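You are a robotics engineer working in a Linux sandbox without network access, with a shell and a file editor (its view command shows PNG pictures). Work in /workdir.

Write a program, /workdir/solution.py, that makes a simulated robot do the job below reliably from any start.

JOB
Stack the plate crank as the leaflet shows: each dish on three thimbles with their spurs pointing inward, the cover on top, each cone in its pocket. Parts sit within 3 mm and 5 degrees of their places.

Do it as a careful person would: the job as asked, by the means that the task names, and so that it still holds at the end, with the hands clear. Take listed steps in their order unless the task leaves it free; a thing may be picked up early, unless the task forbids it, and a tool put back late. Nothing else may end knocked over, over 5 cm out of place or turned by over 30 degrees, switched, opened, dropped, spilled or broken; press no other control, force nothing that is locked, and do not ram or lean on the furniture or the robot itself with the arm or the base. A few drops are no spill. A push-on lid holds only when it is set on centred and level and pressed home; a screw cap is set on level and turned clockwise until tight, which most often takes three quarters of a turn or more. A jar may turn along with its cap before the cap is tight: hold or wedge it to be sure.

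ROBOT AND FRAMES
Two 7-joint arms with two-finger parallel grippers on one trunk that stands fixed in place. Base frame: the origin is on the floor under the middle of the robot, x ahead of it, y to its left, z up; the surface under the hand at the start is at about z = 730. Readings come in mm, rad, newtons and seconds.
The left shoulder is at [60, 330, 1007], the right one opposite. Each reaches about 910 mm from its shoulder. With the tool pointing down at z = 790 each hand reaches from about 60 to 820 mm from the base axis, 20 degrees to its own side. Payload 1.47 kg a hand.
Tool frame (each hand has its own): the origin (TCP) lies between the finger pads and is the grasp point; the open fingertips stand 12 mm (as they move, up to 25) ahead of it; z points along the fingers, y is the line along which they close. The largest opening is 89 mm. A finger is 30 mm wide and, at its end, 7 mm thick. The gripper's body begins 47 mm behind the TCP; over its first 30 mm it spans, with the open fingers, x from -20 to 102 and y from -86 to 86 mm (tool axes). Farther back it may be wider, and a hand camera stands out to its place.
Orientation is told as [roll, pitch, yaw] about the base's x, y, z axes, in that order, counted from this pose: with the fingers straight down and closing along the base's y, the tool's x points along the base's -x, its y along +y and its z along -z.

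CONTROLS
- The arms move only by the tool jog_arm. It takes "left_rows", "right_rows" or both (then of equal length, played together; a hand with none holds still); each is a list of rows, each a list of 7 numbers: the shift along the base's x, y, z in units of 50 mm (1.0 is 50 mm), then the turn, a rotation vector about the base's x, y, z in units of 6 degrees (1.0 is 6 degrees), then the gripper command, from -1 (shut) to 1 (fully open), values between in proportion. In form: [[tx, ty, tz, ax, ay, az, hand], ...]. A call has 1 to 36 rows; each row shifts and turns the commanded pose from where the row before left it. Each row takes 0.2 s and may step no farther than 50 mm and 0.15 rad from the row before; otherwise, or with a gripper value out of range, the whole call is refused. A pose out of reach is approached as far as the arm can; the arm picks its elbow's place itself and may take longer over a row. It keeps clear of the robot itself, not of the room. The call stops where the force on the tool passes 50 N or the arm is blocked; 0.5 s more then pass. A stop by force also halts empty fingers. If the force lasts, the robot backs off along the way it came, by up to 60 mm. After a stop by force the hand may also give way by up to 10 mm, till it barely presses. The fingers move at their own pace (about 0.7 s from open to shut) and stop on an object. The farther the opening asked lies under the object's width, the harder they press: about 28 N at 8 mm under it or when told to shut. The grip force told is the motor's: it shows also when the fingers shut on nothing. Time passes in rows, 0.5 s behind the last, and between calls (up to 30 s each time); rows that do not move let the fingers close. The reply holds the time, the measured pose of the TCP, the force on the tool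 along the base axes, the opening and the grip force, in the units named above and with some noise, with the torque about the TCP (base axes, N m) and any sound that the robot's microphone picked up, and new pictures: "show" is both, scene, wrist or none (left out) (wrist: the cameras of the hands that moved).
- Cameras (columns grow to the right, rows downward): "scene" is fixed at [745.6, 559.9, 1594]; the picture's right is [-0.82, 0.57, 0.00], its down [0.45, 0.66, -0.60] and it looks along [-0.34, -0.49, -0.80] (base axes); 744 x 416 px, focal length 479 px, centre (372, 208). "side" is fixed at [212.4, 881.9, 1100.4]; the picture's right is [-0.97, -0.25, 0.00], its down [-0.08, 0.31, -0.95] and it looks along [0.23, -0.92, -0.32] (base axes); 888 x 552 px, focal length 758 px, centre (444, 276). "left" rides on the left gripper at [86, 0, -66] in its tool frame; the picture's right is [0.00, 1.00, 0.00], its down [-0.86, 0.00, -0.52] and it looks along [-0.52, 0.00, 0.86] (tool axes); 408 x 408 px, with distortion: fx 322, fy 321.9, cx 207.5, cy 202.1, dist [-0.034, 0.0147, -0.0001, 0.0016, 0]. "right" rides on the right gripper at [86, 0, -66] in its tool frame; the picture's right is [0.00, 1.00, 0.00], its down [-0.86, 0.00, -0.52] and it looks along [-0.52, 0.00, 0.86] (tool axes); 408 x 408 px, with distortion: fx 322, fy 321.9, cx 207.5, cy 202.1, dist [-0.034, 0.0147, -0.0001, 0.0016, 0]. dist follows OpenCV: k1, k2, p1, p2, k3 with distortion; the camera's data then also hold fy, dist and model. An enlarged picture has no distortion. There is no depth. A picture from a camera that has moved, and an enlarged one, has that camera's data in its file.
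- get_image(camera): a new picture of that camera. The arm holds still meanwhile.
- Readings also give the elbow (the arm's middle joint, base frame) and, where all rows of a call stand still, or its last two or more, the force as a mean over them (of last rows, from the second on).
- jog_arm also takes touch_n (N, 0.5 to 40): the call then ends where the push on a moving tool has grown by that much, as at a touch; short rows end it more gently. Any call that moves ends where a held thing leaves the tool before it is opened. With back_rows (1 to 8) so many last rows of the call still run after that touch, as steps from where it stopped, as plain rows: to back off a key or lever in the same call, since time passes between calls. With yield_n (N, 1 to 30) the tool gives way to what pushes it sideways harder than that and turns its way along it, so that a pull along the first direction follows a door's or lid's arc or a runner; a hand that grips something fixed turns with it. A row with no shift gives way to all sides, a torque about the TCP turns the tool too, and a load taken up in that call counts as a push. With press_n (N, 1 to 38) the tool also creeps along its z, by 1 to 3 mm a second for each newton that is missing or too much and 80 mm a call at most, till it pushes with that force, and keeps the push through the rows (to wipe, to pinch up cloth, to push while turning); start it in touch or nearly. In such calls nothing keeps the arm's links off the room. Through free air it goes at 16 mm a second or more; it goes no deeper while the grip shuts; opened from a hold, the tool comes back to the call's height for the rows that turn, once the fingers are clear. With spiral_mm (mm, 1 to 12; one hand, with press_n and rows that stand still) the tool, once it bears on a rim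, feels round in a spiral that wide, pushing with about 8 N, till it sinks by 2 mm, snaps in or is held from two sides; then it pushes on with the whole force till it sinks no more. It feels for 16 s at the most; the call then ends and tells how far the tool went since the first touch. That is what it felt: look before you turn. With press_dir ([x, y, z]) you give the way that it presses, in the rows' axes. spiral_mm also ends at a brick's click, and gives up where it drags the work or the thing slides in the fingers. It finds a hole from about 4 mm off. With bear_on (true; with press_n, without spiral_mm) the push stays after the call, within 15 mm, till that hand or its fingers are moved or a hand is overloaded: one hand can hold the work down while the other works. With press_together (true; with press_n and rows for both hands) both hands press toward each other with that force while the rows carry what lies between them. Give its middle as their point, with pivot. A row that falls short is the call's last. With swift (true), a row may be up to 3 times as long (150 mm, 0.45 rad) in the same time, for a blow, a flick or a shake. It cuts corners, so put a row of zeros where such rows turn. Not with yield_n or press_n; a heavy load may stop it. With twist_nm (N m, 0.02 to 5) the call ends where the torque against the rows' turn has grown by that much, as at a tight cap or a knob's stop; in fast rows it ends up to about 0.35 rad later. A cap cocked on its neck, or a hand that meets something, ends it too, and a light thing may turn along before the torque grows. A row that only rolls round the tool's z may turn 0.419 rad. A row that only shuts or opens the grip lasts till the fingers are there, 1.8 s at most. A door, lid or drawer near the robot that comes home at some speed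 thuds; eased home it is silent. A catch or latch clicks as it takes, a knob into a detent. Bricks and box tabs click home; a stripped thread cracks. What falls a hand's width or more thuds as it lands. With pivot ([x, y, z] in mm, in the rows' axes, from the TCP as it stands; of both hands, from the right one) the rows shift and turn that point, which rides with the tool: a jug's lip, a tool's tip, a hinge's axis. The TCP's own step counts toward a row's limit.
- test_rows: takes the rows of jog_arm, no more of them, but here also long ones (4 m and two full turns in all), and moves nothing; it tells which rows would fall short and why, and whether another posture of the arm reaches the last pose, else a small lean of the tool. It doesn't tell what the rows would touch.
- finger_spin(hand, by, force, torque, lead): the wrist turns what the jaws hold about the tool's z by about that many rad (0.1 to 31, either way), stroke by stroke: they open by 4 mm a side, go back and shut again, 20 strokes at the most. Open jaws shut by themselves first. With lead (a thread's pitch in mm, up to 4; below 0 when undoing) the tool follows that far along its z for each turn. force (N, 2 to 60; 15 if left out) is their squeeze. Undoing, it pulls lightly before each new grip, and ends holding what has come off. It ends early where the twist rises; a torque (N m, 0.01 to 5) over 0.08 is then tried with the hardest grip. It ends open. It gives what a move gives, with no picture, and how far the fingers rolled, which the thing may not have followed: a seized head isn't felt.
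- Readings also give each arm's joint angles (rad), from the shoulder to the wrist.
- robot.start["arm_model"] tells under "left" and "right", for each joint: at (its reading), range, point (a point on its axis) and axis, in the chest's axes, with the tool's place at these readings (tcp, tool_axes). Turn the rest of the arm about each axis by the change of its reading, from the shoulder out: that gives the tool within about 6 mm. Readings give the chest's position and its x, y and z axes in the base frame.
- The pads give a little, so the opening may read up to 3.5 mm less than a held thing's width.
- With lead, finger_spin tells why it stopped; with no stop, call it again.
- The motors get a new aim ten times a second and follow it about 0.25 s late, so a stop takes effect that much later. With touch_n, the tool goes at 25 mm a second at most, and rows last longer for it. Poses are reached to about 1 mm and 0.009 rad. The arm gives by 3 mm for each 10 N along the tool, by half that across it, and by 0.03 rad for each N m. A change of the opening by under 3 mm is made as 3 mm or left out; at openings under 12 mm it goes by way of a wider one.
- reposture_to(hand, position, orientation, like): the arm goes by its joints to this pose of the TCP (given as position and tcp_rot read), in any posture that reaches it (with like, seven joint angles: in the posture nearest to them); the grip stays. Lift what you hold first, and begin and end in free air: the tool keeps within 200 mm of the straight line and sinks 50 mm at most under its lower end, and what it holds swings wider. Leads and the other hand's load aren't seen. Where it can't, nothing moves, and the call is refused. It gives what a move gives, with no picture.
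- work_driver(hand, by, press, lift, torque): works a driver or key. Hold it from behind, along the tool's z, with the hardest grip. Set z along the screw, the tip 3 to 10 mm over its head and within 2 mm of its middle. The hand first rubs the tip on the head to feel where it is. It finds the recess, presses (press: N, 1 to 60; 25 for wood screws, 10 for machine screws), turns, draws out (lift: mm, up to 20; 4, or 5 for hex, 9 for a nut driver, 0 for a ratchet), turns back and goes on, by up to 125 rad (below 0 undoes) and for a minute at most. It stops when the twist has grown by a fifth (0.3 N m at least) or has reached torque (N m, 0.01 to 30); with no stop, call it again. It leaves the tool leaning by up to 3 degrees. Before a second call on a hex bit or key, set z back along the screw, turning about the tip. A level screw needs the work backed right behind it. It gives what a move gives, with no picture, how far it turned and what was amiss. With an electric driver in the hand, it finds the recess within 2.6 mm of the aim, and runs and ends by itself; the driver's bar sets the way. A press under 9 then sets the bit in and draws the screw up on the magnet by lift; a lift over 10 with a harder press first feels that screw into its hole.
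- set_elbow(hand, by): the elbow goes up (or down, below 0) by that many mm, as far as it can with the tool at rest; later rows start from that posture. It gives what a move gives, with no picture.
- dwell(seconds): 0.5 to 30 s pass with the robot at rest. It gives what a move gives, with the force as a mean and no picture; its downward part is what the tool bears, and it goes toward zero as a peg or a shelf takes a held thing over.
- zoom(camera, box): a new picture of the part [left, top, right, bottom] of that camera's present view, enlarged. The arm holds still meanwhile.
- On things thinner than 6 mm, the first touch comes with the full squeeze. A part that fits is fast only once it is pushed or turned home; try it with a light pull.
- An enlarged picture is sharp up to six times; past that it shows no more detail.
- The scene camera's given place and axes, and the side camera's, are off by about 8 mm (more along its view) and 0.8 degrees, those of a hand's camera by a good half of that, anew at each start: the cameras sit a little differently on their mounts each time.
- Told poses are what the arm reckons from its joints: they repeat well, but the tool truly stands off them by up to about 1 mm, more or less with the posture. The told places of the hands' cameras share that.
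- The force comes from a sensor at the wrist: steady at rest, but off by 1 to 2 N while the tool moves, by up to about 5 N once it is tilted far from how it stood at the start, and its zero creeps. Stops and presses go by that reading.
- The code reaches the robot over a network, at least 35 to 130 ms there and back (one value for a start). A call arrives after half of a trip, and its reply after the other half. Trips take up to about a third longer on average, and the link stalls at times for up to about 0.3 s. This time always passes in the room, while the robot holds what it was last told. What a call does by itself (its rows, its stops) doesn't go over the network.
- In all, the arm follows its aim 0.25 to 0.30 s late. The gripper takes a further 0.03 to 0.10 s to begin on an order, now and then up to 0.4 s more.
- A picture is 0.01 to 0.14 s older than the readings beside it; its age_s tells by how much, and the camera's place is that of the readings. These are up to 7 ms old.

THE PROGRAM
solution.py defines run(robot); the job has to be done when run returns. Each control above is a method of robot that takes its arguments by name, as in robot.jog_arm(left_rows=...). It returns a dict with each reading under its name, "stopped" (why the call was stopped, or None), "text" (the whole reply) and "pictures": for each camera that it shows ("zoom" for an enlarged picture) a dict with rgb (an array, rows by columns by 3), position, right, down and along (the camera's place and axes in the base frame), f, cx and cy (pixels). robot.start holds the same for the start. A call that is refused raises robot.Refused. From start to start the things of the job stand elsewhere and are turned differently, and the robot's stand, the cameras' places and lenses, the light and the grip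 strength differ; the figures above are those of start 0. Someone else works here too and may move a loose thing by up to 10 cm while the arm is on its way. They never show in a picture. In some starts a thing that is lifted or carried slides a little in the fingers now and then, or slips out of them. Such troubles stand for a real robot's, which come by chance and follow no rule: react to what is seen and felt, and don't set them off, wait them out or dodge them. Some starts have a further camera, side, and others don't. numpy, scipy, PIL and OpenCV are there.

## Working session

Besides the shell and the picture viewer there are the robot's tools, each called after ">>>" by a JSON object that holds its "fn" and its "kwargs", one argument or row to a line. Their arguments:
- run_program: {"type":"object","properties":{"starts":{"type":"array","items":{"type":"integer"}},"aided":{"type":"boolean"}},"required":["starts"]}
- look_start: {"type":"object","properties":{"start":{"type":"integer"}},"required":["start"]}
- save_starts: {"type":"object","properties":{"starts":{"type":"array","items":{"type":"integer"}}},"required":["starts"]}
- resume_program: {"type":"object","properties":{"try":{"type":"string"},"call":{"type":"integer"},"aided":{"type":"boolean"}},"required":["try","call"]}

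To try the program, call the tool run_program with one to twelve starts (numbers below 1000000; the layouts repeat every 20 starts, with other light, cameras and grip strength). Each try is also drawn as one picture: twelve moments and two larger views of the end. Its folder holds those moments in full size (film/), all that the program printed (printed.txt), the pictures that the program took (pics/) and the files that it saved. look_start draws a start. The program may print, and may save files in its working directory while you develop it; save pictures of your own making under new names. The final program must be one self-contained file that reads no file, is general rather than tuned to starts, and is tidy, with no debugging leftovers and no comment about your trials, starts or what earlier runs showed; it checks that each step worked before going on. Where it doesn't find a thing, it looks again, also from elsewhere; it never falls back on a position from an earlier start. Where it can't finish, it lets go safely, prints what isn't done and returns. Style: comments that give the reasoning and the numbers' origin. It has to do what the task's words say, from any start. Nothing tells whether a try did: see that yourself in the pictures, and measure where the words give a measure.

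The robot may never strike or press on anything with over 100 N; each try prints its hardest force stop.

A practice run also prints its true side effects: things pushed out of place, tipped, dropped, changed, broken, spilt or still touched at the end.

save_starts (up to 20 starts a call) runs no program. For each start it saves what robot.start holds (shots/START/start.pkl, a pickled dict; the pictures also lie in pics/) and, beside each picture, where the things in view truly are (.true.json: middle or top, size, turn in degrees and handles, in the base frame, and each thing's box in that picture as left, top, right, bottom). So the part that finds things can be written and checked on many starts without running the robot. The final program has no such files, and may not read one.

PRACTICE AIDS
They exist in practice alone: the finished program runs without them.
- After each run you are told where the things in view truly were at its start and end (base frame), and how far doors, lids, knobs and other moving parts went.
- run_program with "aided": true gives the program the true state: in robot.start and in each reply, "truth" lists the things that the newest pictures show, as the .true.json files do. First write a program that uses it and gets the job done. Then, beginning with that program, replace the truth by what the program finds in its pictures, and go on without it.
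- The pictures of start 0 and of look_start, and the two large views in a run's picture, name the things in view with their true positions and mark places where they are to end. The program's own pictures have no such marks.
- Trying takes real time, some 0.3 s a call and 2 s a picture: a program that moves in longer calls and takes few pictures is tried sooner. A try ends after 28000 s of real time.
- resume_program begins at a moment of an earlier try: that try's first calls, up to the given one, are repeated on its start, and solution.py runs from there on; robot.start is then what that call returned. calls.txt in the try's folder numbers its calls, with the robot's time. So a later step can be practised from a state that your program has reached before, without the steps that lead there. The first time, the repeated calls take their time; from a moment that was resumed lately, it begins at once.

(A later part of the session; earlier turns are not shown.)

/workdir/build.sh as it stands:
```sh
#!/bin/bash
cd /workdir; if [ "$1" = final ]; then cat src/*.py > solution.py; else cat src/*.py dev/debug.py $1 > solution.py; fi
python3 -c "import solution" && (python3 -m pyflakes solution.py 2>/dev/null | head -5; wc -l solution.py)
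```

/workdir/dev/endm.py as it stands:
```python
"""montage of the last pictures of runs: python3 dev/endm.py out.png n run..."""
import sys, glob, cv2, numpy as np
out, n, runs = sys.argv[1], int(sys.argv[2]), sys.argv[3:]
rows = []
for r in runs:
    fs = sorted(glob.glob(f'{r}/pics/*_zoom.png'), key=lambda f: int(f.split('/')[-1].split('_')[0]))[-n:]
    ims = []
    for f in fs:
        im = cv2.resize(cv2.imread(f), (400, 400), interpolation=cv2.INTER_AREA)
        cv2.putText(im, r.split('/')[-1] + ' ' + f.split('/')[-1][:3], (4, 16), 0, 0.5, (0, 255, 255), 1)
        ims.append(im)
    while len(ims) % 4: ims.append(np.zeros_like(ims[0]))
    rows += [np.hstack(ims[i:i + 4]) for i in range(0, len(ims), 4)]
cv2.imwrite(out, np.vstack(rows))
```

```bash
cd /workdir && cat src/10_geometry.py src/20_models.py
```

```text
# ----------------------------------------------------------------------------------------------
# Poses and solid shapes
# ----------------------------------------------------------------------------------------------

def pose(at=(0, 0, 0), turn=np.eye(3)):
    T = np.eye(4)
    T[:3, :3], T[:3, 3] = turn, at
    return T


def turn_by(vector):
    return cv2.Rodrigues(np.asarray(vector, float))[0]


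def nudged(T, step):
    """T shifted by step[:3] and turned about its own origin by step[3:], both in the outer axes."""
    return pose(T[:3, 3] + step[:3], turn_by(step[3:]) @ T[:3, :3])


def step_between(a, b):
    """The step that nudges pose a into pose b."""
    return np.r_[b[:3, 3] - a[:3, 3], turn_of(b[:3, :3] @ a[:3, :3].T)]


def lifted(T, mm):
    return pose((0, 0, mm)) @ T


def turn_of(matrix):
    return Rotation.from_matrix(matrix[:3, :3]).as_rotvec()


def about(axis, degrees):
    return turn_by(np.eye(3)['xyz'.index(axis)] * np.radians(degrees))


def flat(x=0.0, y=0.0, z=0.0, yaw=0.0):
    """A level pose."""
    return pose((x, y, z), about('z', yaw))


def moved(T, points):
    return np.asarray(points, float) @ T[:3, :3].T + T[:3, 3]


def heading(vector):
    return np.degrees(np.arctan2(vector[1], vector[0]))


def yaw_of(T):
    return heading(T[:2, 0])


def tilt_of(T):
    return np.degrees(np.arccos(np.clip(T[2, 2], -1, 1)))


def wrap(degrees, period=360):
    return (degrees + period / 2) % period - period / 2


def apart(a, b):
    """Distance between two poses as seen from above."""
    return norm(a[:2, 3] - b[:2, 3])


def doubt(across, height, tilt, yaw):
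    """How far a pose may be off along and about the x, y and z axes, from mm and degrees."""
    return np.r_[across, across, height, np.radians([tilt, tilt, yaw])]


def alike(a, b, limits):
    """Whether two poses differ by less than these limits (see doubt)."""
    return bool(np.all(np.abs(step_between(a, b)) < limits))


def ring(radius, z, x=0.0, y=0.0):
    """Corners of a circle, enough of them to keep the chords within 0.05 mm of it."""
    angle = np.linspace(0, 2 * np.pi, 72 if radius > 20 else 36 if radius > 6 else 24, endpoint=False)
    return np.c_[x + radius * np.cos(angle), y + radius * np.sin(angle), np.full(len(angle), z)]


def lathe(profile, x=0.0, y=0.0):
    """A convex solid of revolution from (radius, z) pairs."""
    unit = ring(profile[0][0], 0) / profile[0][0]
    return np.vstack([unit * r + (x, y, z) for r, z in profile])


def mirrored(half, z):
    """A polygon at height z from its (x, y) corners on one side of the x axis."""
    return np.array([(x, y, z) for x, y in half] + [(x, -y, z) for x, y in half[::-1]], float)


def block(xs, ys, zs):
    return np.array(list(itertools.product(xs, ys, zs)), float)


FAR = 25.0      # a wider gap changes no decision, so it isn't worked out


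class Shape:
    """A rigid body: convex solids, plus rims (polygons drawn on a face, such as a hole's mouth).

    It keeps sample points every `step` mm along all edges, to be matched with pictures, and the
    solids' planes, to tell what it hides and how near things come to it. A `hollow` is a shape
    that is cut out of it, where other things have room.
    """

    def __init__(self, solids, rims=(), step=2.0, hollow=None):
        self.hollow = hollow
        edges, planes = [], []
        for corners in solids:
            hull = ConvexHull(corners)
            planes.append(np.unique(hull.equations.round(4), axis=0))
            for face, others in enumerate(hull.neighbors):
                for k, other in enumerate(others):
                    n1, n2 = hull.equations[[face, other], :3]
                    if other > face and n1 @ n2 < 0.9998:
                        # Facets that meet at under 1 degree are one face; at under 20, a round one.
                        edges.append((*corners[np.delete(hull.simplices[face], k)], n1, n2, n1 @ n2 > 0.94))
        for corners, normal in rims:
            edges += [(a, b, normal, normal, False) for a, b in zip(corners, np.roll(corners, 1, axis=0))]
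        rows = []
        for a, b, n1, n2, smooth in edges:
            length = norm(b - a)
            count = max(1, round(length / step))
            rows += [(*(a + (b - a) * (i + 0.5) / count), *((b - a) / length), *n1, *n2, smooth, length / count)
                     for i in range(count)]
        self.planes = np.vstack(planes)
        self.first = np.cumsum([0] + [len(p) for p in planes[:-1]])
        self.corners = np.vstack(solids)
        self.middle = (self.corners.min(0) + self.corners.max(0)) / 2
        self.half = self.corners.max(0) - self.middle
        self.radius = norm(self.corners - self.middle, axis=1).max()
        # Where two solids join flush, the seam is no edge: 0.1 mm past it the face just goes on.
        rows = np.array(rows)
        points, n1, n2 = rows[:, :3], 0.1 * rows[:, 6:9], 0.1 * rows[:, 9:12]
        seam = ((np.minimum(self.depths(points + n1 - n2), self.depths(points + n2 - n1)) < -0.05)
                & (self.depths(points + n1 + n2) > 0))
        rows = rows[~seam]
        self.points, self.tangents, self.n1, self.n2 = np.split(rows[:, :12], 4, axis=1)
        self.smooth, self.lengths = rows[:, 12] > 0, rows[:, 13]

    def depths(self, points):
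        """How far each point lies outside the body (a lower bound; below 0 inside it)."""
        outside = np.maximum.reduceat(points @ self.planes[:, :3].T + self.planes[:, 3], self.first, 1).min(1)
        return np.maximum(outside, -self.hollow.depths(points)) if self.hollow else outside

    def hides(self, points, eye):
        """Which of the points the body hides from the eye (all in the body's frame)."""
        hidden = np.zeros(len(points), bool)
        rays = eye - points
        nearest = np.clip(np.sum((self.middle - points) * rays, 1) / np.sum(rays * rays, 1), 0, 1)
        near = norm(points + nearest[:, None] * rays - self.middle, axis=1) < self.radius
        if near.any():
            # The solids are shrunk by 0.1 mm so that no edge is hidden by its own faces.
            start = points[near] @ self.planes[:, :3].T + self.planes[:, 3] + 0.1
            end = self.planes[:, :3] @ eye + self.planes[:, 3] + 0.1
            # A ray is inside a convex solid from the last plane it enters to the first it leaves.
            cross = start / (start - end + 1e-9)
            enter = np.where(start > 0, np.where(end > 0, 2.0, cross), 0.0)
            leave = np.where((start <= 0) & (end > 0), cross, 1.0)
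            hidden[near] = (np.maximum.reduceat(enter, self.first, 1)
                            < np.minimum.reduceat(leave, self.first, 1)).any(1)
        return hidden

    def seen_from(self, eye):
        """Indices of the edge samples that show from the eye: creases, and round faces' outlines."""
        rays = eye - self.points
        front1, front2 = np.sum(rays * self.n1, 1) > 0, np.sum(rays * self.n2, 1) > 0
        shown = np.flatnonzero(np.where(self.smooth, front1 != front2, front1 | front2))
        return shown[~self.hides(self.points[shown], eye)]

    def gap(self, points):
        """The least distance of the points from the body."""
        near = points[(np.abs(points - self.middle) < self.half + FAR).all(1)]
        return min(FAR, self.depths(near).min()) if len(near) else FAR


def gap_between(a, at_a, b, at_b):
    """Two convex solids that overlap have an edge of one inside the other: try both ways."""
    if norm(moved(at_a, a.middle) - moved(at_b, b.middle)) > a.radius + b.radius + FAR:
        return FAR
    a_in_b = inv(at_b) @ at_a
    return min(b.gap(moved(a_in_b, a.points)), a.gap(moved(inv(a_in_b), b.points)))


# ----------------------------------------------------------------------------------------------
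# The kit and the hand. Sizes are measured in close pictures of them; each part's origin is on
# its underside. Small chamfers are left out, as the edge that shows is their outer one.
# ----------------------------------------------------------------------------------------------

UP = np.array([0.0, 0.0, 1.0])
TABLE_Z, BOARD_Z = 730.0, 742.0     # the parts lie on a 12 mm board on the table
PLATE_TOP = 16.0                    # of the base: the first thimbles and the cones stand here
TIER = 30.0                         # a thimble's height without its peg
SPUR_TOP = 9.0                      # a dish rests this high above its thimbles' undersides
FLOORS = {'base': PLATE_TOP, 'dish': 4.5}       # on which a small part may land
# In the base's frame, whose origin is under the stack's middle and whose +x points to the rack:
COLUMNS = [about('z', a) @ (58.0, 0, 0) for a in (60, 180, 300)]
POCKETS = [(85.0, y, 0.0) for y in (-44, 0, 44)]


def base_shape():
    """A six-sided plate with three pegs for the thimbles, and a rack with three pockets."""
    outline = [(108.2, 80), (31, 90), (-79, 30)]
    solids = [np.vstack([mirrored(outline, 0), mirrored(outline, 14.4)])]
    solids += [lathe([(5.4, PLATE_TOP), (5.4, 21.1), (4.1, 25)], x, y) for x, y, _ in COLUMNS]
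    # The rack: a bar before and behind the pockets, and the walls between them.
    heights = (PLATE_TOP, 21.7)
    solids += [block(xs, (-66.2, 66.2), heights) for xs in ((67.8, 76.6), (93.3, 102.2))]
    front = [-66.2] + [y + side * 11.5 for _, y, _ in POCKETS for side in (-1, 1)] + [66.2]
    back = [-66.2] + [y + side * 6.3 for _, y, _ in POCKETS for side in (-1, 1)] + [66.2]
    solids += [np.vstack([block([93.3], front[k:k + 2], heights), block([76.6], back[k:k + 2], heights)])
               for k in (0, 2, 4, 6)]
    return Shape(solids, step=3)


def sockets(points):
    """Room for a peg at each of these points."""
    return Shape([lathe([(6.3, -10), (6.3, 10)], x, y) for x, y, _ in points], step=60)


def thimble_shape():
    """A drum with a socket below, a peg on top and a spur that points along +x."""
    spur = np.vstack([block([9.6], (-5.5, 5.5), (0.2, SPUR_TOP)), block([29], (-3.05, 3.05), (6, SPUR_TOP))])
    return Shape([lathe([(11, 0), (11, 29)]), lathe([(5.6, TIER), (5.6, 35.5), (4, 39)]), spur],
                 hollow=sockets([(0, 0, 0)]))


def dish_shape():
    """Round, with a 5 mm wall."""
    inside = Shape([lathe([(36, FLOORS['dish']), (40, 8.5), (40, 60)])], step=60)
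    return Shape([lathe([(41.3, 0), (45, 3.7), (45, 16.5)])], [(ring(40.1, 16.5), UP)], step=4, hollow=inside)


def cover_shape():
    """A knob, and three arms that end in eyes for the top thimbles' pegs."""
    solids = [lathe([(13.5, 0), (12, 25)])]
    for x, y, _ in COLUMNS:
        arm = moved(flat(yaw=heading((x, y))), block((8, 48), (-8, 8), (0, 7.2)))
        solids += [lathe([(13, 0), (13, 8)], x, y), arm]
    return Shape(solids, [(ring(6.3, 8, x, y), UP) for x, y, _ in COLUMNS], step=3, hollow=sockets(COLUMNS))


def cone_shape():
    """A trapezoid foot, its wide side toward +x, under a leaning three-sided spire."""
    foot = [(8, 11), (-8, 6)]
    spire = [(-6.3, 0, 15.5), (5.6, 7.05, 15.5), (5.6, -7.05, 15.5), (-1.7, 5.65, 57), (1.5, 7.7, 57), (1.5, 3.6, 57)]
    return Shape([np.vstack([mirrored(foot, 0), mirrored(foot, 15.5)]), np.array(spire)])


def leaflet_shape():
    """An A3 sheet on a stand, leaning back at 60 degrees; the origin is under its lower edge."""
    sheet = moved(pose((0, 0, 6), about('y', -60)), block((0, 297), (-210, 210), [0]))
    return Shape([np.vstack([sheet, sheet * (1, 1, 0)])], step=8)


def fingertips(opening):
    """How far the tips stand ahead of the TCP: the fingers swing back from 25 to 12 mm as they open."""
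    return np.interp(opening, (24, 40, 65, 89), (25, 24.3, 20.5, 12))


def finger_solids(opening):
    """Each finger's pad, the rib behind it, and its inner and outer link, in the tool frame."""
    inner, tip, knuckle = opening / 2, fingertips(opening), 54 + 0.37 * opening
    root, bend = tip - 44, np.interp(opening, (0, 31, 89), (-39, -44, -66))
    one = [block((-15.5, 15.5), (inner, inner + 6.5), (root, tip)),
           block((-9, 9), (inner + 6.5, inner + 13), (root, tip - 10)),
           np.vstack([block((-14, 14), (inner + 1, inner + 13), [root]), block((-14, 14), (15, 42), [-47])]),
           np.vstack([block((-6.5, 6.5), [inner + 13], [root + 2]), block((-6.5, 6.5), [knuckle], (bend, bend - 8)),
                      block((-6.5, 6.5), [45], (-47, bend - 28))])]
    return one + [corners * (1, -1, 1) for corners in one]


@functools.lru_cache(None)
def hand_shape(opening):
    """The gripper in its tool frame: fingers, body, wrist, camera with its stay, and a box opposite."""
    return Shape(finger_solids(opening) + [
        np.vstack([block((-22, 22), (-51, 51), [-47]), block((-37, 37), (-47, 47), [-150])]),
        block((-55, 55), (-55, 55), (-300, -150)),
        np.vstack([block((74, 108), (-16, 16), (-100, -60)), block([36], (-16, 16), (-128, -116))]),
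        block((-56, -32), (-17, 17), (-118, -78))], step=4)


SHAPES = {'base': base_shape(), 'thimble': thimble_shape(), 'dish': dish_shape(), 'cover': cover_shape(),
          'cone': cone_shape(), 'leaflet': leaflet_shape(),
          'table': Shape([block((100, 1000), (-900, 900), (-30, 0))], step=500),
          'board': Shape([block((-170, 170), (-440, 440), (0, BOARD_Z - TABLE_Z))], step=5)}


def on_its_side(kind, azimuth):
    """A part that has fallen over toward this side of itself: its axis along +x, its middle over the origin."""
    down = about('z', azimuth)[:, 0]
    turn = np.array([UP, np.cross(UP, down), -down])
    return pose((-SHAPES[kind].middle[2], 0, (SHAPES[kind].corners @ down).max()), turn)


# The ways in which a part can rest on a flat top; the angles follow from the sizes above. A thimble
# rolls till its spur touches, and a cone lies on any of the four sides of its foot.
UPRIGHT = np.eye(4)
RESTS = {'dish': [UPRIGHT], 'cover': [UPRIGHT],
         'thimble': [UPRIGHT] + [on_its_side('thimble', azimuth) for azimuth in (73.8, -73.8)],
         'cone': [UPRIGHT] + [on_its_side('cone', azimuth) for azimuth in (0, 180, 107.4, -107.4)]}


class Thing:
    """A part or a piece of furniture, and where it is believed to be."""

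    def __init__(self, kind, at, colour=None):
        self.kind, self.shape, self.pose, self.colour = kind, SHAPES[kind], at, colour
        self.sure = True                # that it is there at all

    def __str__(self):
        return f'{self.colour} {self.kind}' if self.colour else self.kind

    def at(self, elsewhere):
        """A copy in another pose."""
        return Thing(self.kind, elsewhere, self.colour)

    @property
    def middle(self):
        return moved(self.pose, self.shape.middle)

    @property
    def corners(self):
        return moved(self.pose, self.shape.corners)

    @property
    def rest(self):
        """The way of resting that is nearest to its pose."""
        return max(RESTS[self.kind], key=lambda rest: rest[2, :3] @ self.pose[2, :3])

    @property
    def spot(self):
        """Where it rests; level, unless it leans on something."""
        return self.pose @ inv(self.rest)

    @property
    def raised(self):
        """Whether it rests on another part; the lowest such place, a dish's floor, is 4.5 mm high."""
        return self.spot[2, 3] > BOARD_Z + 3
```

```bash
cd /workdir && cat src/30_vision.py; python3 dev/endm.py pics/a.png 1 runs/043_start12[5679] runs/043_start13*
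```

```text
# ----------------------------------------------------------------------------------------------
# Vision: the parts are as pale as the board, so they are found and measured by their edges
# ----------------------------------------------------------------------------------------------

def log_colours(rgb):
    """Brightness and two colour contrasts on a log scale, so that shade doesn't weaken edges.

    Adding a tenth of the range first keeps the grain of dark areas from being blown up.
    """
    red, green, blue = np.moveaxis(np.log(np.asarray(rgb, np.float32) + 25), -1, 0)
    return np.stack([(red + green + blue) / 3, 1.5 * (red - blue), 1.5 * green - 0.75 * (red + blue)], -1)


# The two colour contrasts of the glazes, the cones and the bare ceramic, read off pictures of them.
TINTS = {'blue': (-0.62, -0.02), 'green': (-0.03, 0.3), 'pink': (0.48, -0.24), 'white': (0.04, 0.0),
         'orange': (1.4, 0.08), 'yellow': (1.2, 0.4), 'purple': (-0.08, -0.36), 'ceramic': (0.33, 0.045)}


def off_colour(tint, colour):
    """Below 1 where a tint passes for the colour; shade and light shift the first contrast more."""
    return norm((tint - TINTS[colour]) / (0.4, 0.18), axis=-1)


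def edge_energy(signal):
    """Per pixel: the squared gradient, and the same times cos and sin of twice its direction."""
    gx, gy = (cv2.Sobel(signal, -1, *order, scale=1 / 8) for order in ((1, 0), (0, 1)))
    xx, yy, xy = (np.einsum('ijk,ijk->ij', a, b) for a, b in ((gx, gx), (gy, gy), (gx, gy)))
    return np.dstack([xx + yy, xx - yy, 2 * xy])


def sample(image, pixels):
    return cv2.remap(image, pixels.astype(np.float32), None, cv2.INTER_LINEAR)


class View:
    """An undistorted picture from a hand's camera, with the tool's pose at that moment."""

    def __init__(self, hand, picture):
        self.hand, self.rgb, self.f = hand, picture['rgb'], picture['f']
        self.centre = np.array([picture['cx'], picture['cy']]) - 0.5
        self.told_tool = pose(-hand.offset) @ hand.pose
        # An enlarged picture has pixels to spare: smoothing them brings out faint edges in shade.
        self.blur = max(0.9, 0.65 * self.f / hand.lens['f'])
        self.signal = log_colours(cv2.GaussianBlur(self.rgb.astype(np.float32), (0, 0), self.blur))
        self.energy = edge_energy(self.signal)
        # Usable pixels: not the picture's border, and not the fingers with a margin round them.
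        self.usable = np.zeros(self.rgb.shape[:2], np.float32)
        self.usable[3:-3, 3:-3] = 1
        for corners in finger_solids(hand.opening):
            points = moved(inv(hand.mount), corners + np.sign(corners - corners.mean(0)) * hand.mount_doubt)
            cv2.fillConvexPoly(self.usable, cv2.convexHull(self.pixels(points).round().astype(np.int32)), 0)
        # Most pixels lie on no edge, so the median tells what noise and wood grain give. The
        # second term is half a grey level, the least that a picture without noise resolves.
        self.faint = 2 * np.median(self.energy[self.usable > 0, 0]) + (0.003 / self.blur) ** 2

    @property
    def tool(self):
        """Worked out anew each time, so that a later calibration corrects earlier views too."""
        return pose(self.hand.offset) @ self.told_tool

    @property
    def camera(self):
        return self.tool @ self.hand.mount

    def pixels(self, points):
        """Where points that are given in the camera's own frame show."""
        return self.f * points[..., :2] / np.maximum(points[..., 2:], 1) + self.centre

    def project(self, points):
        return self.pixels(moved(inv(self.camera), points))

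    def shows(self, points):
        return sample(self.usable, self.project(np.atleast_2d(points))[None])[0] > 0.99

    def tint(self, points):
        """The two colour contrasts at these points, less the camera's colour cast."""
        return sample(self.signal, self.project(points))[..., 1:] - self.hand.cast


def camera_pose(picture):
    axes = np.array([picture['right'], picture['down'], picture['along']], float).T
    return pose(picture['position'], Rotation.from_matrix(axes).as_matrix())


class Edges:
    """What a view shows across the predicted edges of some things, up to `reach` mm either way."""

    def __init__(self, view, things, others, reach):
        camera = view.camera
        eye = camera[:3, 3]
        rows = []
        for thing in things:
            shape = thing.shape
            shown = shape.seen_from(moved(inv(thing.pose), eye))
            points = moved(thing.pose, shape.points[shown])
            keep = view.shows(points) if len(points) else np.zeros(0, bool)
            for other in (*things, *others):
                if other is not thing and keep.any():
                    into = inv(other.pose)
                    keep[keep] = ~other.shape.hides(moved(into, points[keep]), moved(into, eye))
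            rows.append(np.c_[points, shape.tangents[shown] @ thing.pose[:3, :3].T, shape.lengths[shown]][keep])
        rows = np.vstack(rows)
        self.count = len(rows)
        if not self.count:
            return
        self.points = rows[:, :3]
        local = moved(inv(camera), self.points)
        pixels = view.pixels(local)
        along = view.project(self.points + 0.1 * rows[:, 3:6]) - pixels
        self.pixel = local[:, 2] / view.f                               # mm a pixel
        self.slack = local[:, 2] / 250                                  # mm that 0.2 degrees at the arm make
        self.lengths = rows[:, 6] * norm(along, axis=1) * self.pixel / 0.1      # as foreshortened
        along /= norm(along, axis=1)[:, None] + 1e-9
        across = np.c_[-along[:, 1], along[:, 0]]
        # How far each edge moves across itself (mm) as the thing, or else the camera, moves.
        slope = np.c_[across, -np.sum(across * local[:, :2], 1) / local[:, 2]]
        self.slope = slope @ camera[:3, :3].T
        self.by_camera = -np.c_[slope, np.cross(local, slope)]
        # Along a short line across each sample, look for peaks of the gradient in that direction.
        self.half = int(max(2, reach / self.pixel.mean())) + 2
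        steps = np.arange(-self.half, self.half + 1)
        lines = pixels[:, None] + steps[None, :, None] * across[:, None]
        energy = sum(sample(view.energy, lines + k * view.blur * along[:, None]) for k in (-1, 0, 1)) / 3
        total, cos, sin = np.moveaxis(energy, -1, 0)
        aligned = cos * (across[:, :1] ** 2 - across[:, 1:] ** 2) + sin * 2 * across[:, :1] * across[:, 1:]
        rise = np.sqrt(np.maximum(total + aligned, 0) / 2)
        before, here, after = rise[:, :-2], rise[:, 1:-1], rise[:, 2:]
        peak = (here > before) & (here >= after) & (sample(view.usable, lines[:, 1:-1]) > 0.99)
        # Strength: near 1 for a clear edge that runs the right way, 0 for one 30 degrees off.
        self.strength = peak * np.maximum((2 * aligned - total) / (total + view.faint), 0)[:, 1:-1]
        vertex = 0.5 * (before - after) / (before - 2 * here + after - 1e-9)    # of a parabola through the peak
        self.offsets = (steps[1:-1] + peak * vertex) * self.pixel[:, None]

    def by_motion(self, origin):
        """How far each edge moves across itself as the things shift, or turn about this origin."""
        return np.c_[self.slope, np.cross(self.points - origin, self.slope)]

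    def support(self, shifts, width):
        """The matched length of edge for each column of shifts (mm), with a tolerance of `width`."""
        spread = max(1.0, width / self.pixel.mean())
        table = cv2.dilate(self.strength.astype(np.float32), np.ones((1, 1 + 2 * int(spread / 2 + 0.5))))
        table = np.pad(cv2.GaussianBlur(table, (2 * int(2 * spread) + 1, 1), spread / 2), ((0, 0), (1, 1)))
        index = np.clip(np.rint(shifts / self.pixel[:, None]).astype(int) + self.half, 0, 2 * self.half)
        return self.lengths @ np.take_along_axis(table, index, 1)

    def nearest(self, width):
        """For each edge sample the offset (mm) and the weight of the likeliest edge near it."""
        merit = self.strength * np.exp(-0.5 * (self.offsets / np.maximum(width, self.slack[:, None])) ** 2)
        rows, best = np.arange(self.count), merit.argmax(1)
        return self.offsets[rows, best], merit[rows, best]


# Trial steps that fill a box in six dimensions; the first is no step at all.
SCATTER = np.random.default_rng(0).uniform(-1, 1, (1500, 6)) * (np.arange(1500) > 0)[:, None]


def fit(things, views, spread, others=(), reach=5.0, axes=np.eye(3), calibrate=False):
    """Moves the things, as one rigid body, until their edges lie on those in the views.

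    `spread` tells how well their present pose is known (see doubt), along `axes`; `others` may
    hide them. With `calibrate` the camera's mount is corrected as well. Returns the share of
    the visible edges that are matched, and their length in mm.
    """
    prior = things[0].pose
    frame = np.kron(np.eye(2), axes)
    hand = views[0].hand

    def look(width):
        return [e for e in (Edges(view, things, others, width) for view in views) if e.count]

    def move(step):
        motion = nudged(things[0].pose, step) @ inv(things[0].pose)
        for thing in things:
            thing.pose = motion @ thing.pose

    # Parallel edges lie as little as 5 mm apart, so first try many poses at once, for the whole
    # pattern of edges; only then is each edge drawn to its nearest match.
    edges = look(1.5 * reach)
    if edges and not calibrate:
        slopes = [e.by_motion(prior[:3, 3]) for e in edges]
        box = np.minimum(2 * spread, np.r_[[reach] * 3, [min(0.35, reach / things[0].shape.half.max())] * 3])
        best = np.zeros(6)
        for scale in (1.0, 0.35):
            trials = best + (SCATTER * box * scale) @ frame.T
            best = trials[np.argmax(sum(e.support(s @ trials.T, reach * scale / 4) for e, s in zip(edges, slopes)))]
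        move(best)
    # The tolerance narrows to 0.5 mm, about a pixel of the camera at its working distance.
    widths = [reach / k for k in (1, 1, 1.5, 2, 3, 5, 8)] if calibrate else [reach / 4, reach / 6]
    for width in [max(w, 0.5) for w in widths] + [0.5, 0.5]:
        edges = look(2.5 * width)
        if not edges:
            return 0.0, 0.0
        slopes = np.vstack([np.c_[e.by_motion(things[0].pose[:3, 3]) @ frame, e.by_camera] for e in edges])
        offsets, merits = np.hstack([e.nearest(width) for e in edges])
        lengths, slack = np.hstack([(e.lengths, e.slack) for e in edges])
        # Every 5 mm of edge counts as one reading, the better the nearer it is to the camera.
        weights = merits * lengths / 5 / (0.7 * slack) ** 2
        strayed = np.r_[frame.T @ step_between(prior, things[0].pose),
                        calibrate * step_between(np.eye(4), inv(hand.told_mount) @ hand.mount)]
        # A hand camera's told place is off by about 5 mm, more along its view, and 0.5 degrees.
        stiffness = np.r_[spread, doubt(5, 10, 0.5, 0.5) * (1 if calibrate else 1e-5)] ** -2.0
        step = np.zeros(12)
        for _ in range(4):              # least squares, with ever less weight on edges that don't agree
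            robust = weights / (1 + ((slopes @ step - offsets) / np.maximum(width, slack)) ** 2)
            step = np.linalg.solve(slopes.T @ (slopes * robust[:, None]) + np.diag(stiffness),
                                   slopes.T @ (robust * offsets) - stiffness * strayed)
        move(frame @ step[:6])
        if calibrate:
            hand.mount = hand.mount @ nudged(np.eye(4), step[6:])
    return merits @ lengths / lengths.sum(), lengths.sum()


def best_fit(thing, guesses, views, spread, others, reach, axes=np.eye(3), penalty=lambda at: 0.0):
    """Fits from each guess and keeps the best; the first is the likeliest and wins near ties.

    Returns the share of matched edges, scaled down where less than half a small part (60 mm) shows.
    """
    results = []
    for k, guess in enumerate(guesses):
        fitted = thing.at(guess)
        share, length = fit([fitted], views, spread, others, reach, axes)
        results.append((share * min(1, length / 60) + 0.02 * (k == 0) - penalty(fitted.pose), fitted.pose))
    share, thing.pose = max(results, key=lambda result: result[0])
    return share


def evenly_matched(thing, views, others):
    """The share of matched edges in the direction where it is least, so that a mere line counts little.

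    It is scaled down where under 100 mm of edge show, about one view of a small part.
    """
    edges = [e for e in (Edges(view, [thing], others, 1.25) for view in views) if e.count]
    if not edges:
        return 0.0
    merits, lengths = np.hstack([(e.nearest(0.5)[1], e.lengths) for e in edges])
    across = np.hstack([np.arctan2(e.slope[:, 1], e.slope[:, 0]) for e in edges])
    weights = lengths[:, None] * np.cos(across[:, None] - np.radians(np.arange(0, 180, 30))) ** 4
    return (merits @ weights / weights.sum(0)).min() * min(1, lengths.sum() / 100)


class Plan:
    """Views redrawn as seen from straight above, one layer for each height, and merged.

    An edge falls on the same cell in all views only in the layer of its true height, so a part's
    outline can be searched for anywhere by shifting and adding layers.
    """

    def __init__(self, views, xs, ys, cell):
        self.views, self.cell, self.layers = views, cell, {}
        self.grid = np.stack(np.meshgrid(np.arange(*xs, cell), np.arange(*ys, cell)), -1)

    def redrawn(self, z):
        """Each view's signal on the cells of the plane at height z, and which of the cells it shows."""
        for view in self.views:
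            pixels = view.project(np.dstack([self.grid, np.full(self.grid.shape[:2], z)]))
            usable = cv2.erode(np.uint8(sample(view.usable, pixels) > 0.99), np.ones((3, 3)))
            if usable.any():
                blur = max(0.3, 0.4 * self.cell * view.f / (view.camera[2, 3] - z))
                yield sample(cv2.GaussianBlur(view.signal, (0, 0), blur), pixels), usable

    def layer(self, z):
        """Twice the edges' direction as a complex number; of full length well above 1.5 % contrast a cell."""
        if z not in self.layers:
            field, count = np.zeros(self.grid.shape, np.float32), np.zeros(self.grid.shape[:2], np.float32)
            for signal, usable in self.redrawn(z):
                energy = edge_energy(signal)
                field += energy[..., 1:] * (usable / (energy[..., 0] + 0.015 ** 2))[..., None]
                count += usable
            field = cv2.GaussianBlur(field / np.maximum(count, 1)[..., None], (0, 0), 0.7)
            self.layers[z] = field[..., 0] - 1j * field[..., 1]
        return self.layers[z]

    def tinted(self, z, colours):
        """The cells that show one of these colours at height z, or lie within 6 mm of one that does."""
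        points = np.dstack([self.grid, np.full(self.grid.shape[:2], z)])
        found = np.zeros(self.grid.shape[:2], np.uint8)
        for view in self.views:
            tint, usable = view.tint(points), sample(view.usable, view.project(points)) > 0.99
            for colour in colours:
                found |= usable & (off_colour(tint, colour) < 1)
        return cv2.dilate(cv2.erode(found, np.ones((2, 2))), np.ones((2 * int(6 / self.cell) + 1,) * 2)) > 0

    def search(self, kind, rest, yaws, count, *grounds):
        """The `count` best poses for a thing that rests in the given way, best first.

        `grounds` give the heights that it may rest on, for all cells or for each; nan rules one out.
        """
        shape, size = SHAPES[kind], self.grid.shape[:2]
        pad = int(shape.radius / self.cell) + 1
        padded = [cv2.getOptimalDFTSize(n + pad) for n in size]
        spectra = {}
        best, which, tried = np.full(size, -1.0, np.float32), np.zeros(size, int), []
        grounds = np.array([np.broadcast_to(ground, size) for ground in grounds])
        # The pattern: the level edges that show from above, sorted into layers 4 mm apart.
        shown = shape.seen_from(moved(inv(rest), moved(rest, shape.middle) + (0, 0, 400)))
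        shown = shown[np.abs(shape.tangents[shown] @ rest[2, :3]) < 0.5]
        for level in np.unique(grounds[np.isfinite(grounds)]):
            heights = 4 * np.rint((moved(rest, shape.points[shown])[:, 2] + level) / 4)
            for yaw in yaws:
                at = flat(z=level, yaw=yaw) @ rest
                cells = np.rint(moved(at, shape.points[shown])[:, :2] / self.cell).astype(int)
                tangents = shape.tangents[shown] @ at[:2, :3].T
                votes = -shape.lengths[shown] * np.exp(2j * np.arctan2(tangents[:, 1], tangents[:, 0]))
                total = 0               # the correlation at all cells at once, by Fourier transform
                for z in np.unique(heights):
                    if z not in spectra:
                        spectra[z] = fft2(self.layer(z), padded)
                    stamp, here = np.zeros(padded, np.complex64), heights == z
                    np.add.at(stamp, (-cells[here, 1] % padded[0], -cells[here, 0] % padded[1]), votes[here])
                    total = total + spectra[z] * fft2(stamp)
                score = ifft2(total).real[:size[0], :size[1]] / shape.lengths[shown].sum()
                score[(grounds != level).all(0)] = -1
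                which[score > best] = len(tried)
                best = np.maximum(best, score)
                tried.append(at)
        peaks = np.argwhere((best == cv2.dilate(best, np.ones((9, 9)))) & (best > 0))
        peaks = sorted(map(tuple, peaks), key=lambda p: -best[p])[:count]
        return [pose((*self.grid[p], 0)) @ tried[which[p]] for p in peaks]
```

View /workdir/pics/a.png

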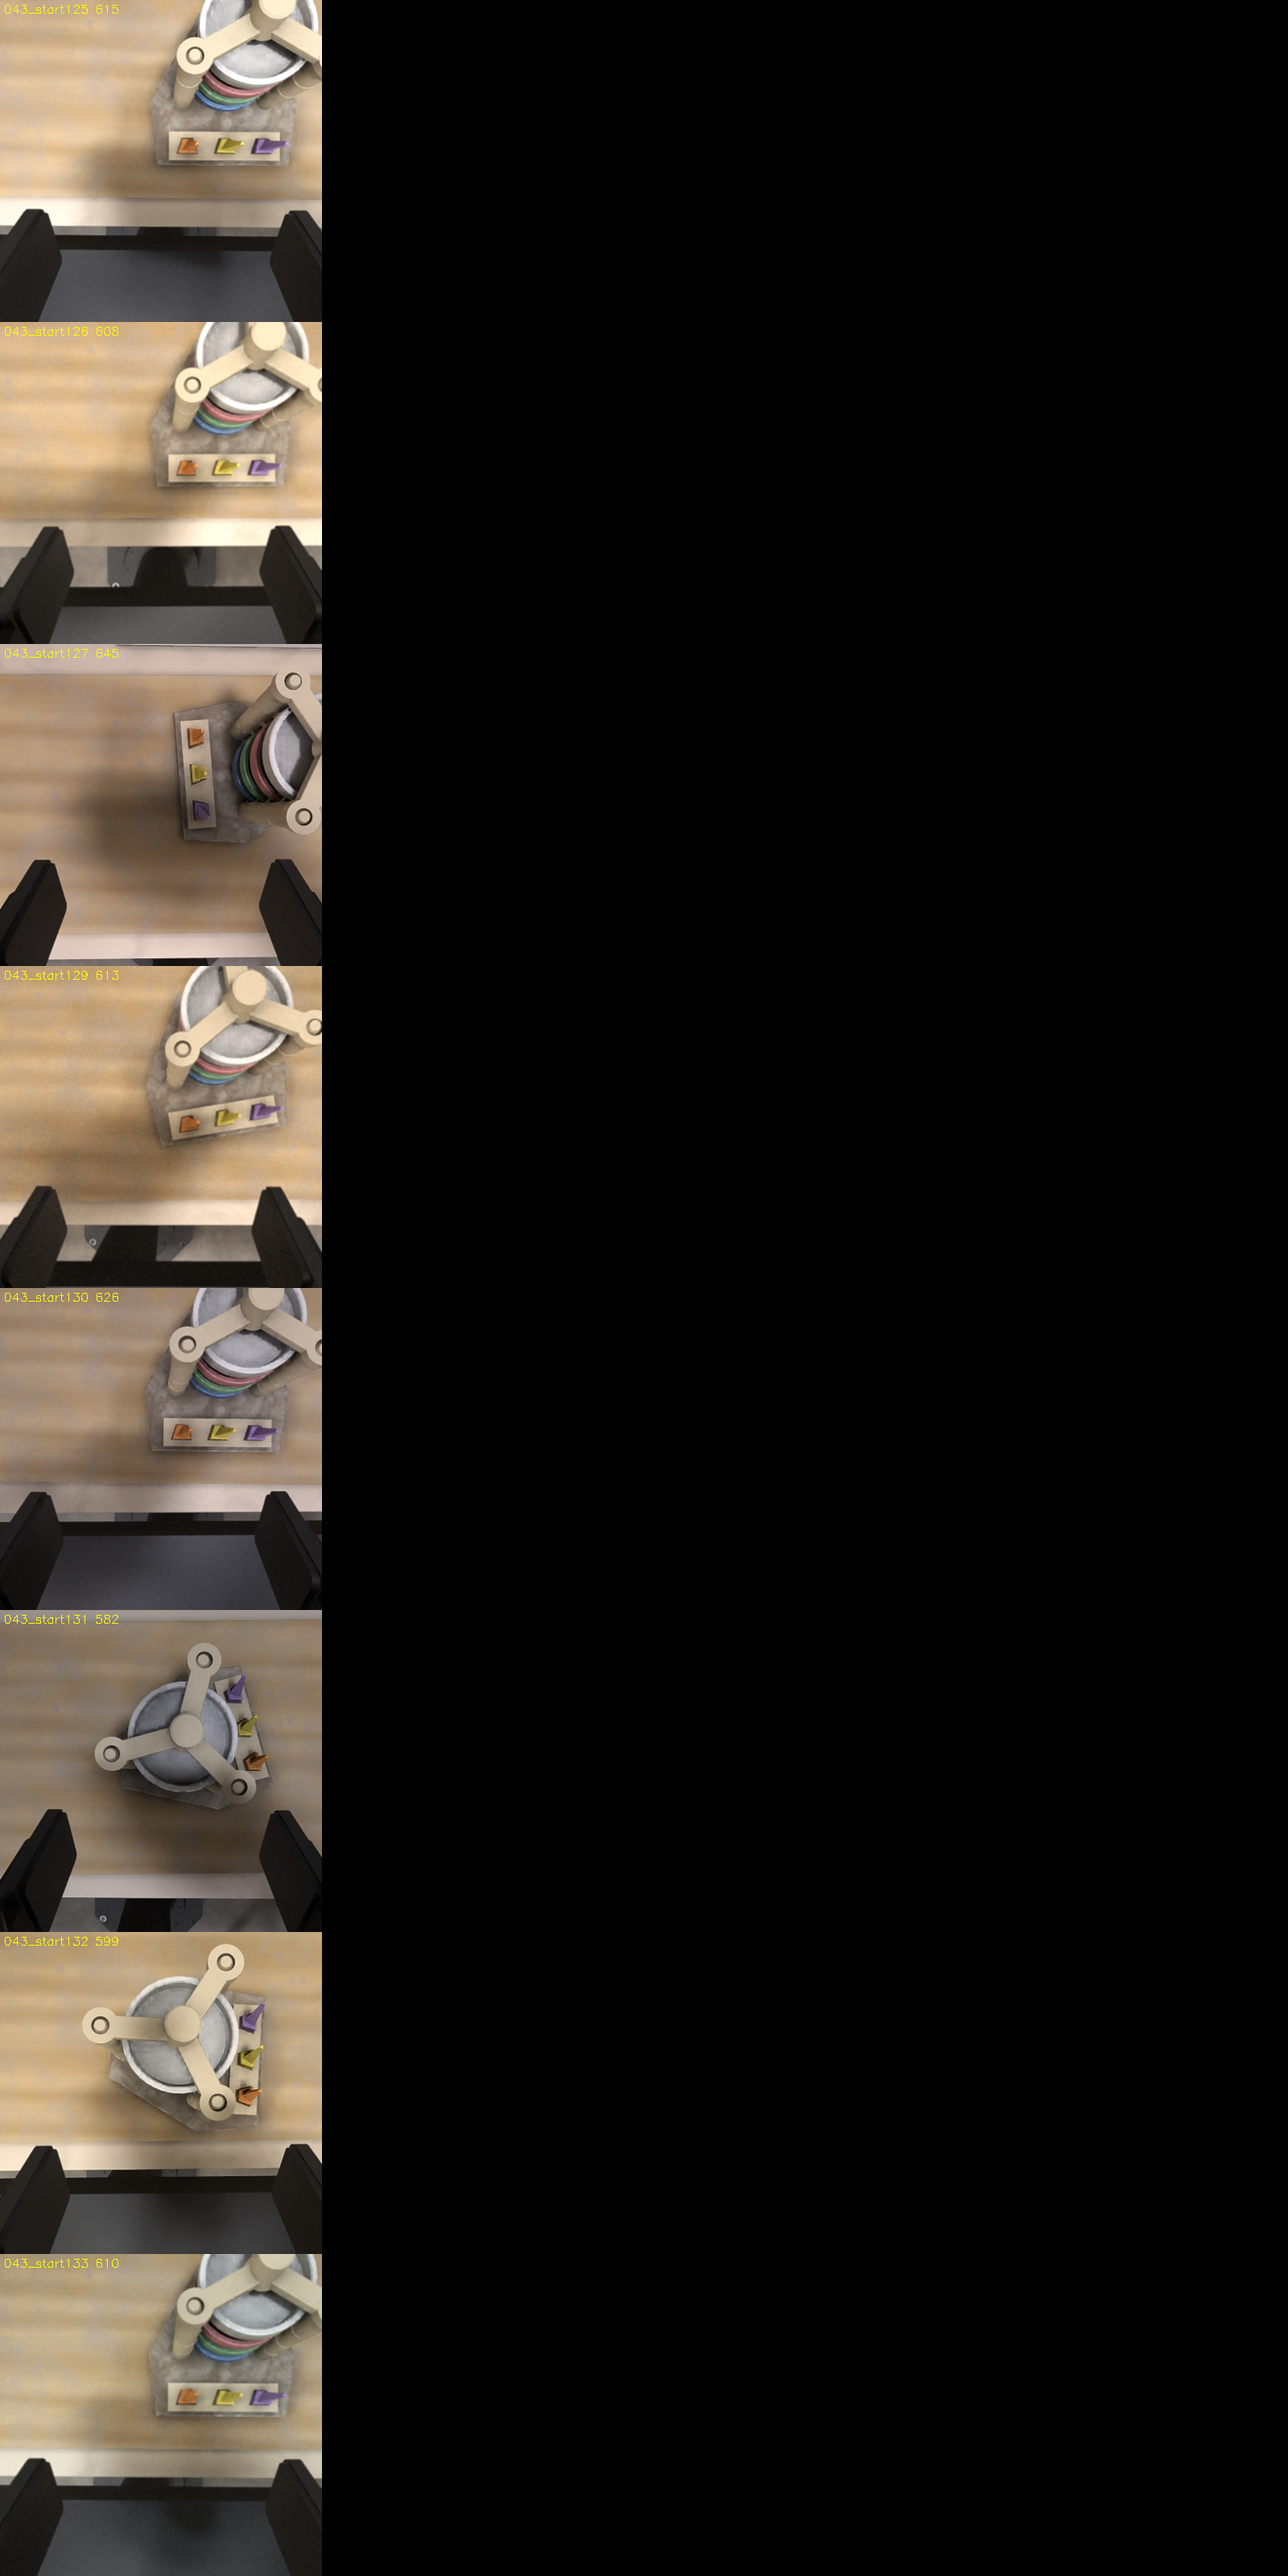

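```bash
cd /workdir && cat dev/endm.py; ls runs/043_start116/pics | head -30; python3 - <<'E'
import glob,cv2,numpy as np
tiles=[]
for d in sorted(glob.glob('runs/043_*')):
    z=sorted(glob.glob(d+'/pics/*zoom*.png'))
    im=cv2.imread(z[10]); h,w=im.shape[:2]
    tiles.append(cv2.resize(im,(520,520)))
cv2.imwrite('pics/a.png',np.vstack([np.hstack(tiles[i:i+4]) for i in range(0,12,4)]))
E
```

```text
"""montage of the last pictures of runs: python3 dev/endm.py out.png n run..."""
import sys, glob, cv2, numpy as np
out, n, runs = sys.argv[1], int(sys.argv[2]), sys.argv[3:]
rows = []
for r in runs:
    fs = sorted(glob.glob(f'{r}/pics/*_zoom.png'), key=lambda f: int(f.split('/')[-1].split('_')[0]))[-n:]
    ims = []
    for f in fs:
        im = cv2.resize(cv2.imread(f), (400, 400), interpolation=cv2.INTER_AREA)
        cv2.putText(im, r.split('/')[-1] + ' ' + f.split('/')[-1][:3], (4, 16), 0, 0.5, (0, 255, 255), 1)
        ims.append(im)
    while len(ims) % 4: ims.append(np.zeros_like(ims[0]))
    rows += [np.hstack(ims[i:i + 4]) for i in range(0, len(ims), 4)]
cv2.imwrite(out, np.vstack(rows))
000_left.json
000_left.png
000_right.json
000_right.png
000_scene.json
000_scene.png
000_side.json
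000_side.png
006_zoom.json
006_zoom.png
010_zoom.json
010_zoom.png
013_zoom.json
013_zoom.png
017_zoom.json
017_zoom.png
022_zoom.json
022_zoom.png
026_zoom.json
026_zoom.png
040_zoom.json
040_zoom.png
044_zoom.json
044_zoom.png
048_zoom.json
048_zoom.png
053_zoom.json
053_zoom.png
058_zoom.json
058_zoom.png
```

View /workdir/pics/a.png

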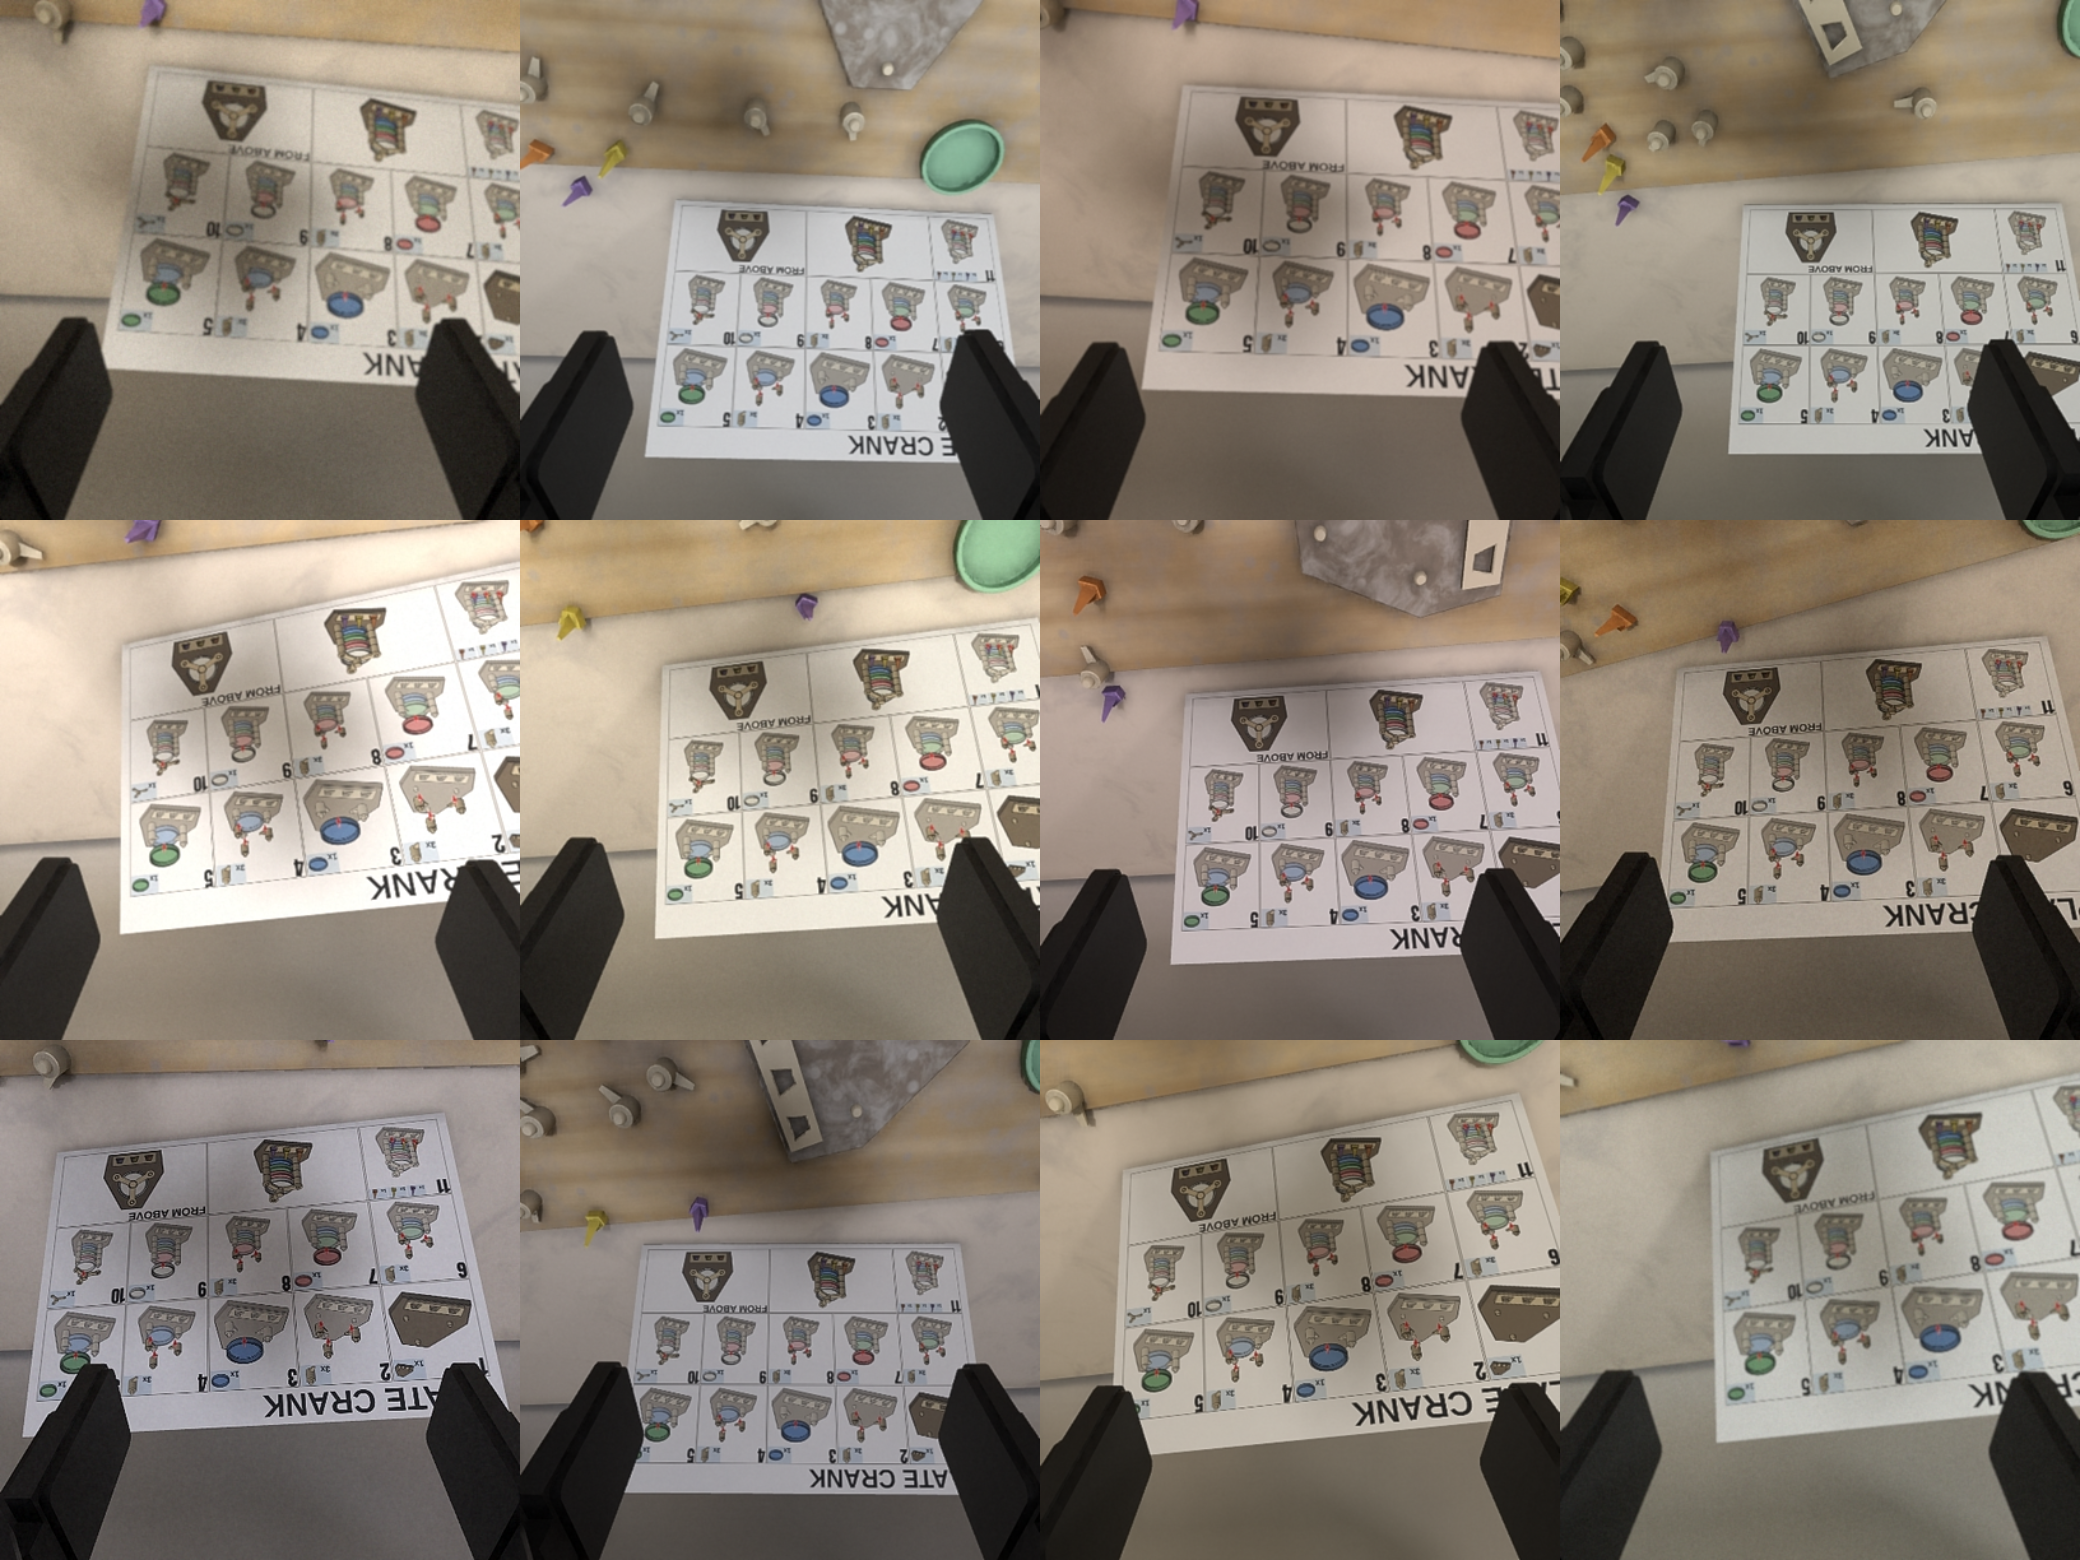

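```bash
cd /workdir && ./build.sh final && awk 'length>120' solution.py | wc -l && grep -n -i "debug\|truth\|open(\|pickle\|trial\|start [0-9]" solution.py; cp solution.py /tmp/solution_final2.py; md5sum solution.py
```

```text
1878 solution.py
0
531:# Trial steps that fill a box in six dimensions; the first is no step at all.
562:            trials = best + (SCATTER * box * scale) @ frame.T
563:            best = trials[np.argmax(sum(e.support(s @ trials.T, reach * scale / 4) for e, s in zip(edges, slopes)))]
d265b3be42da5d4545c88d970a9398ad  solution.py
```

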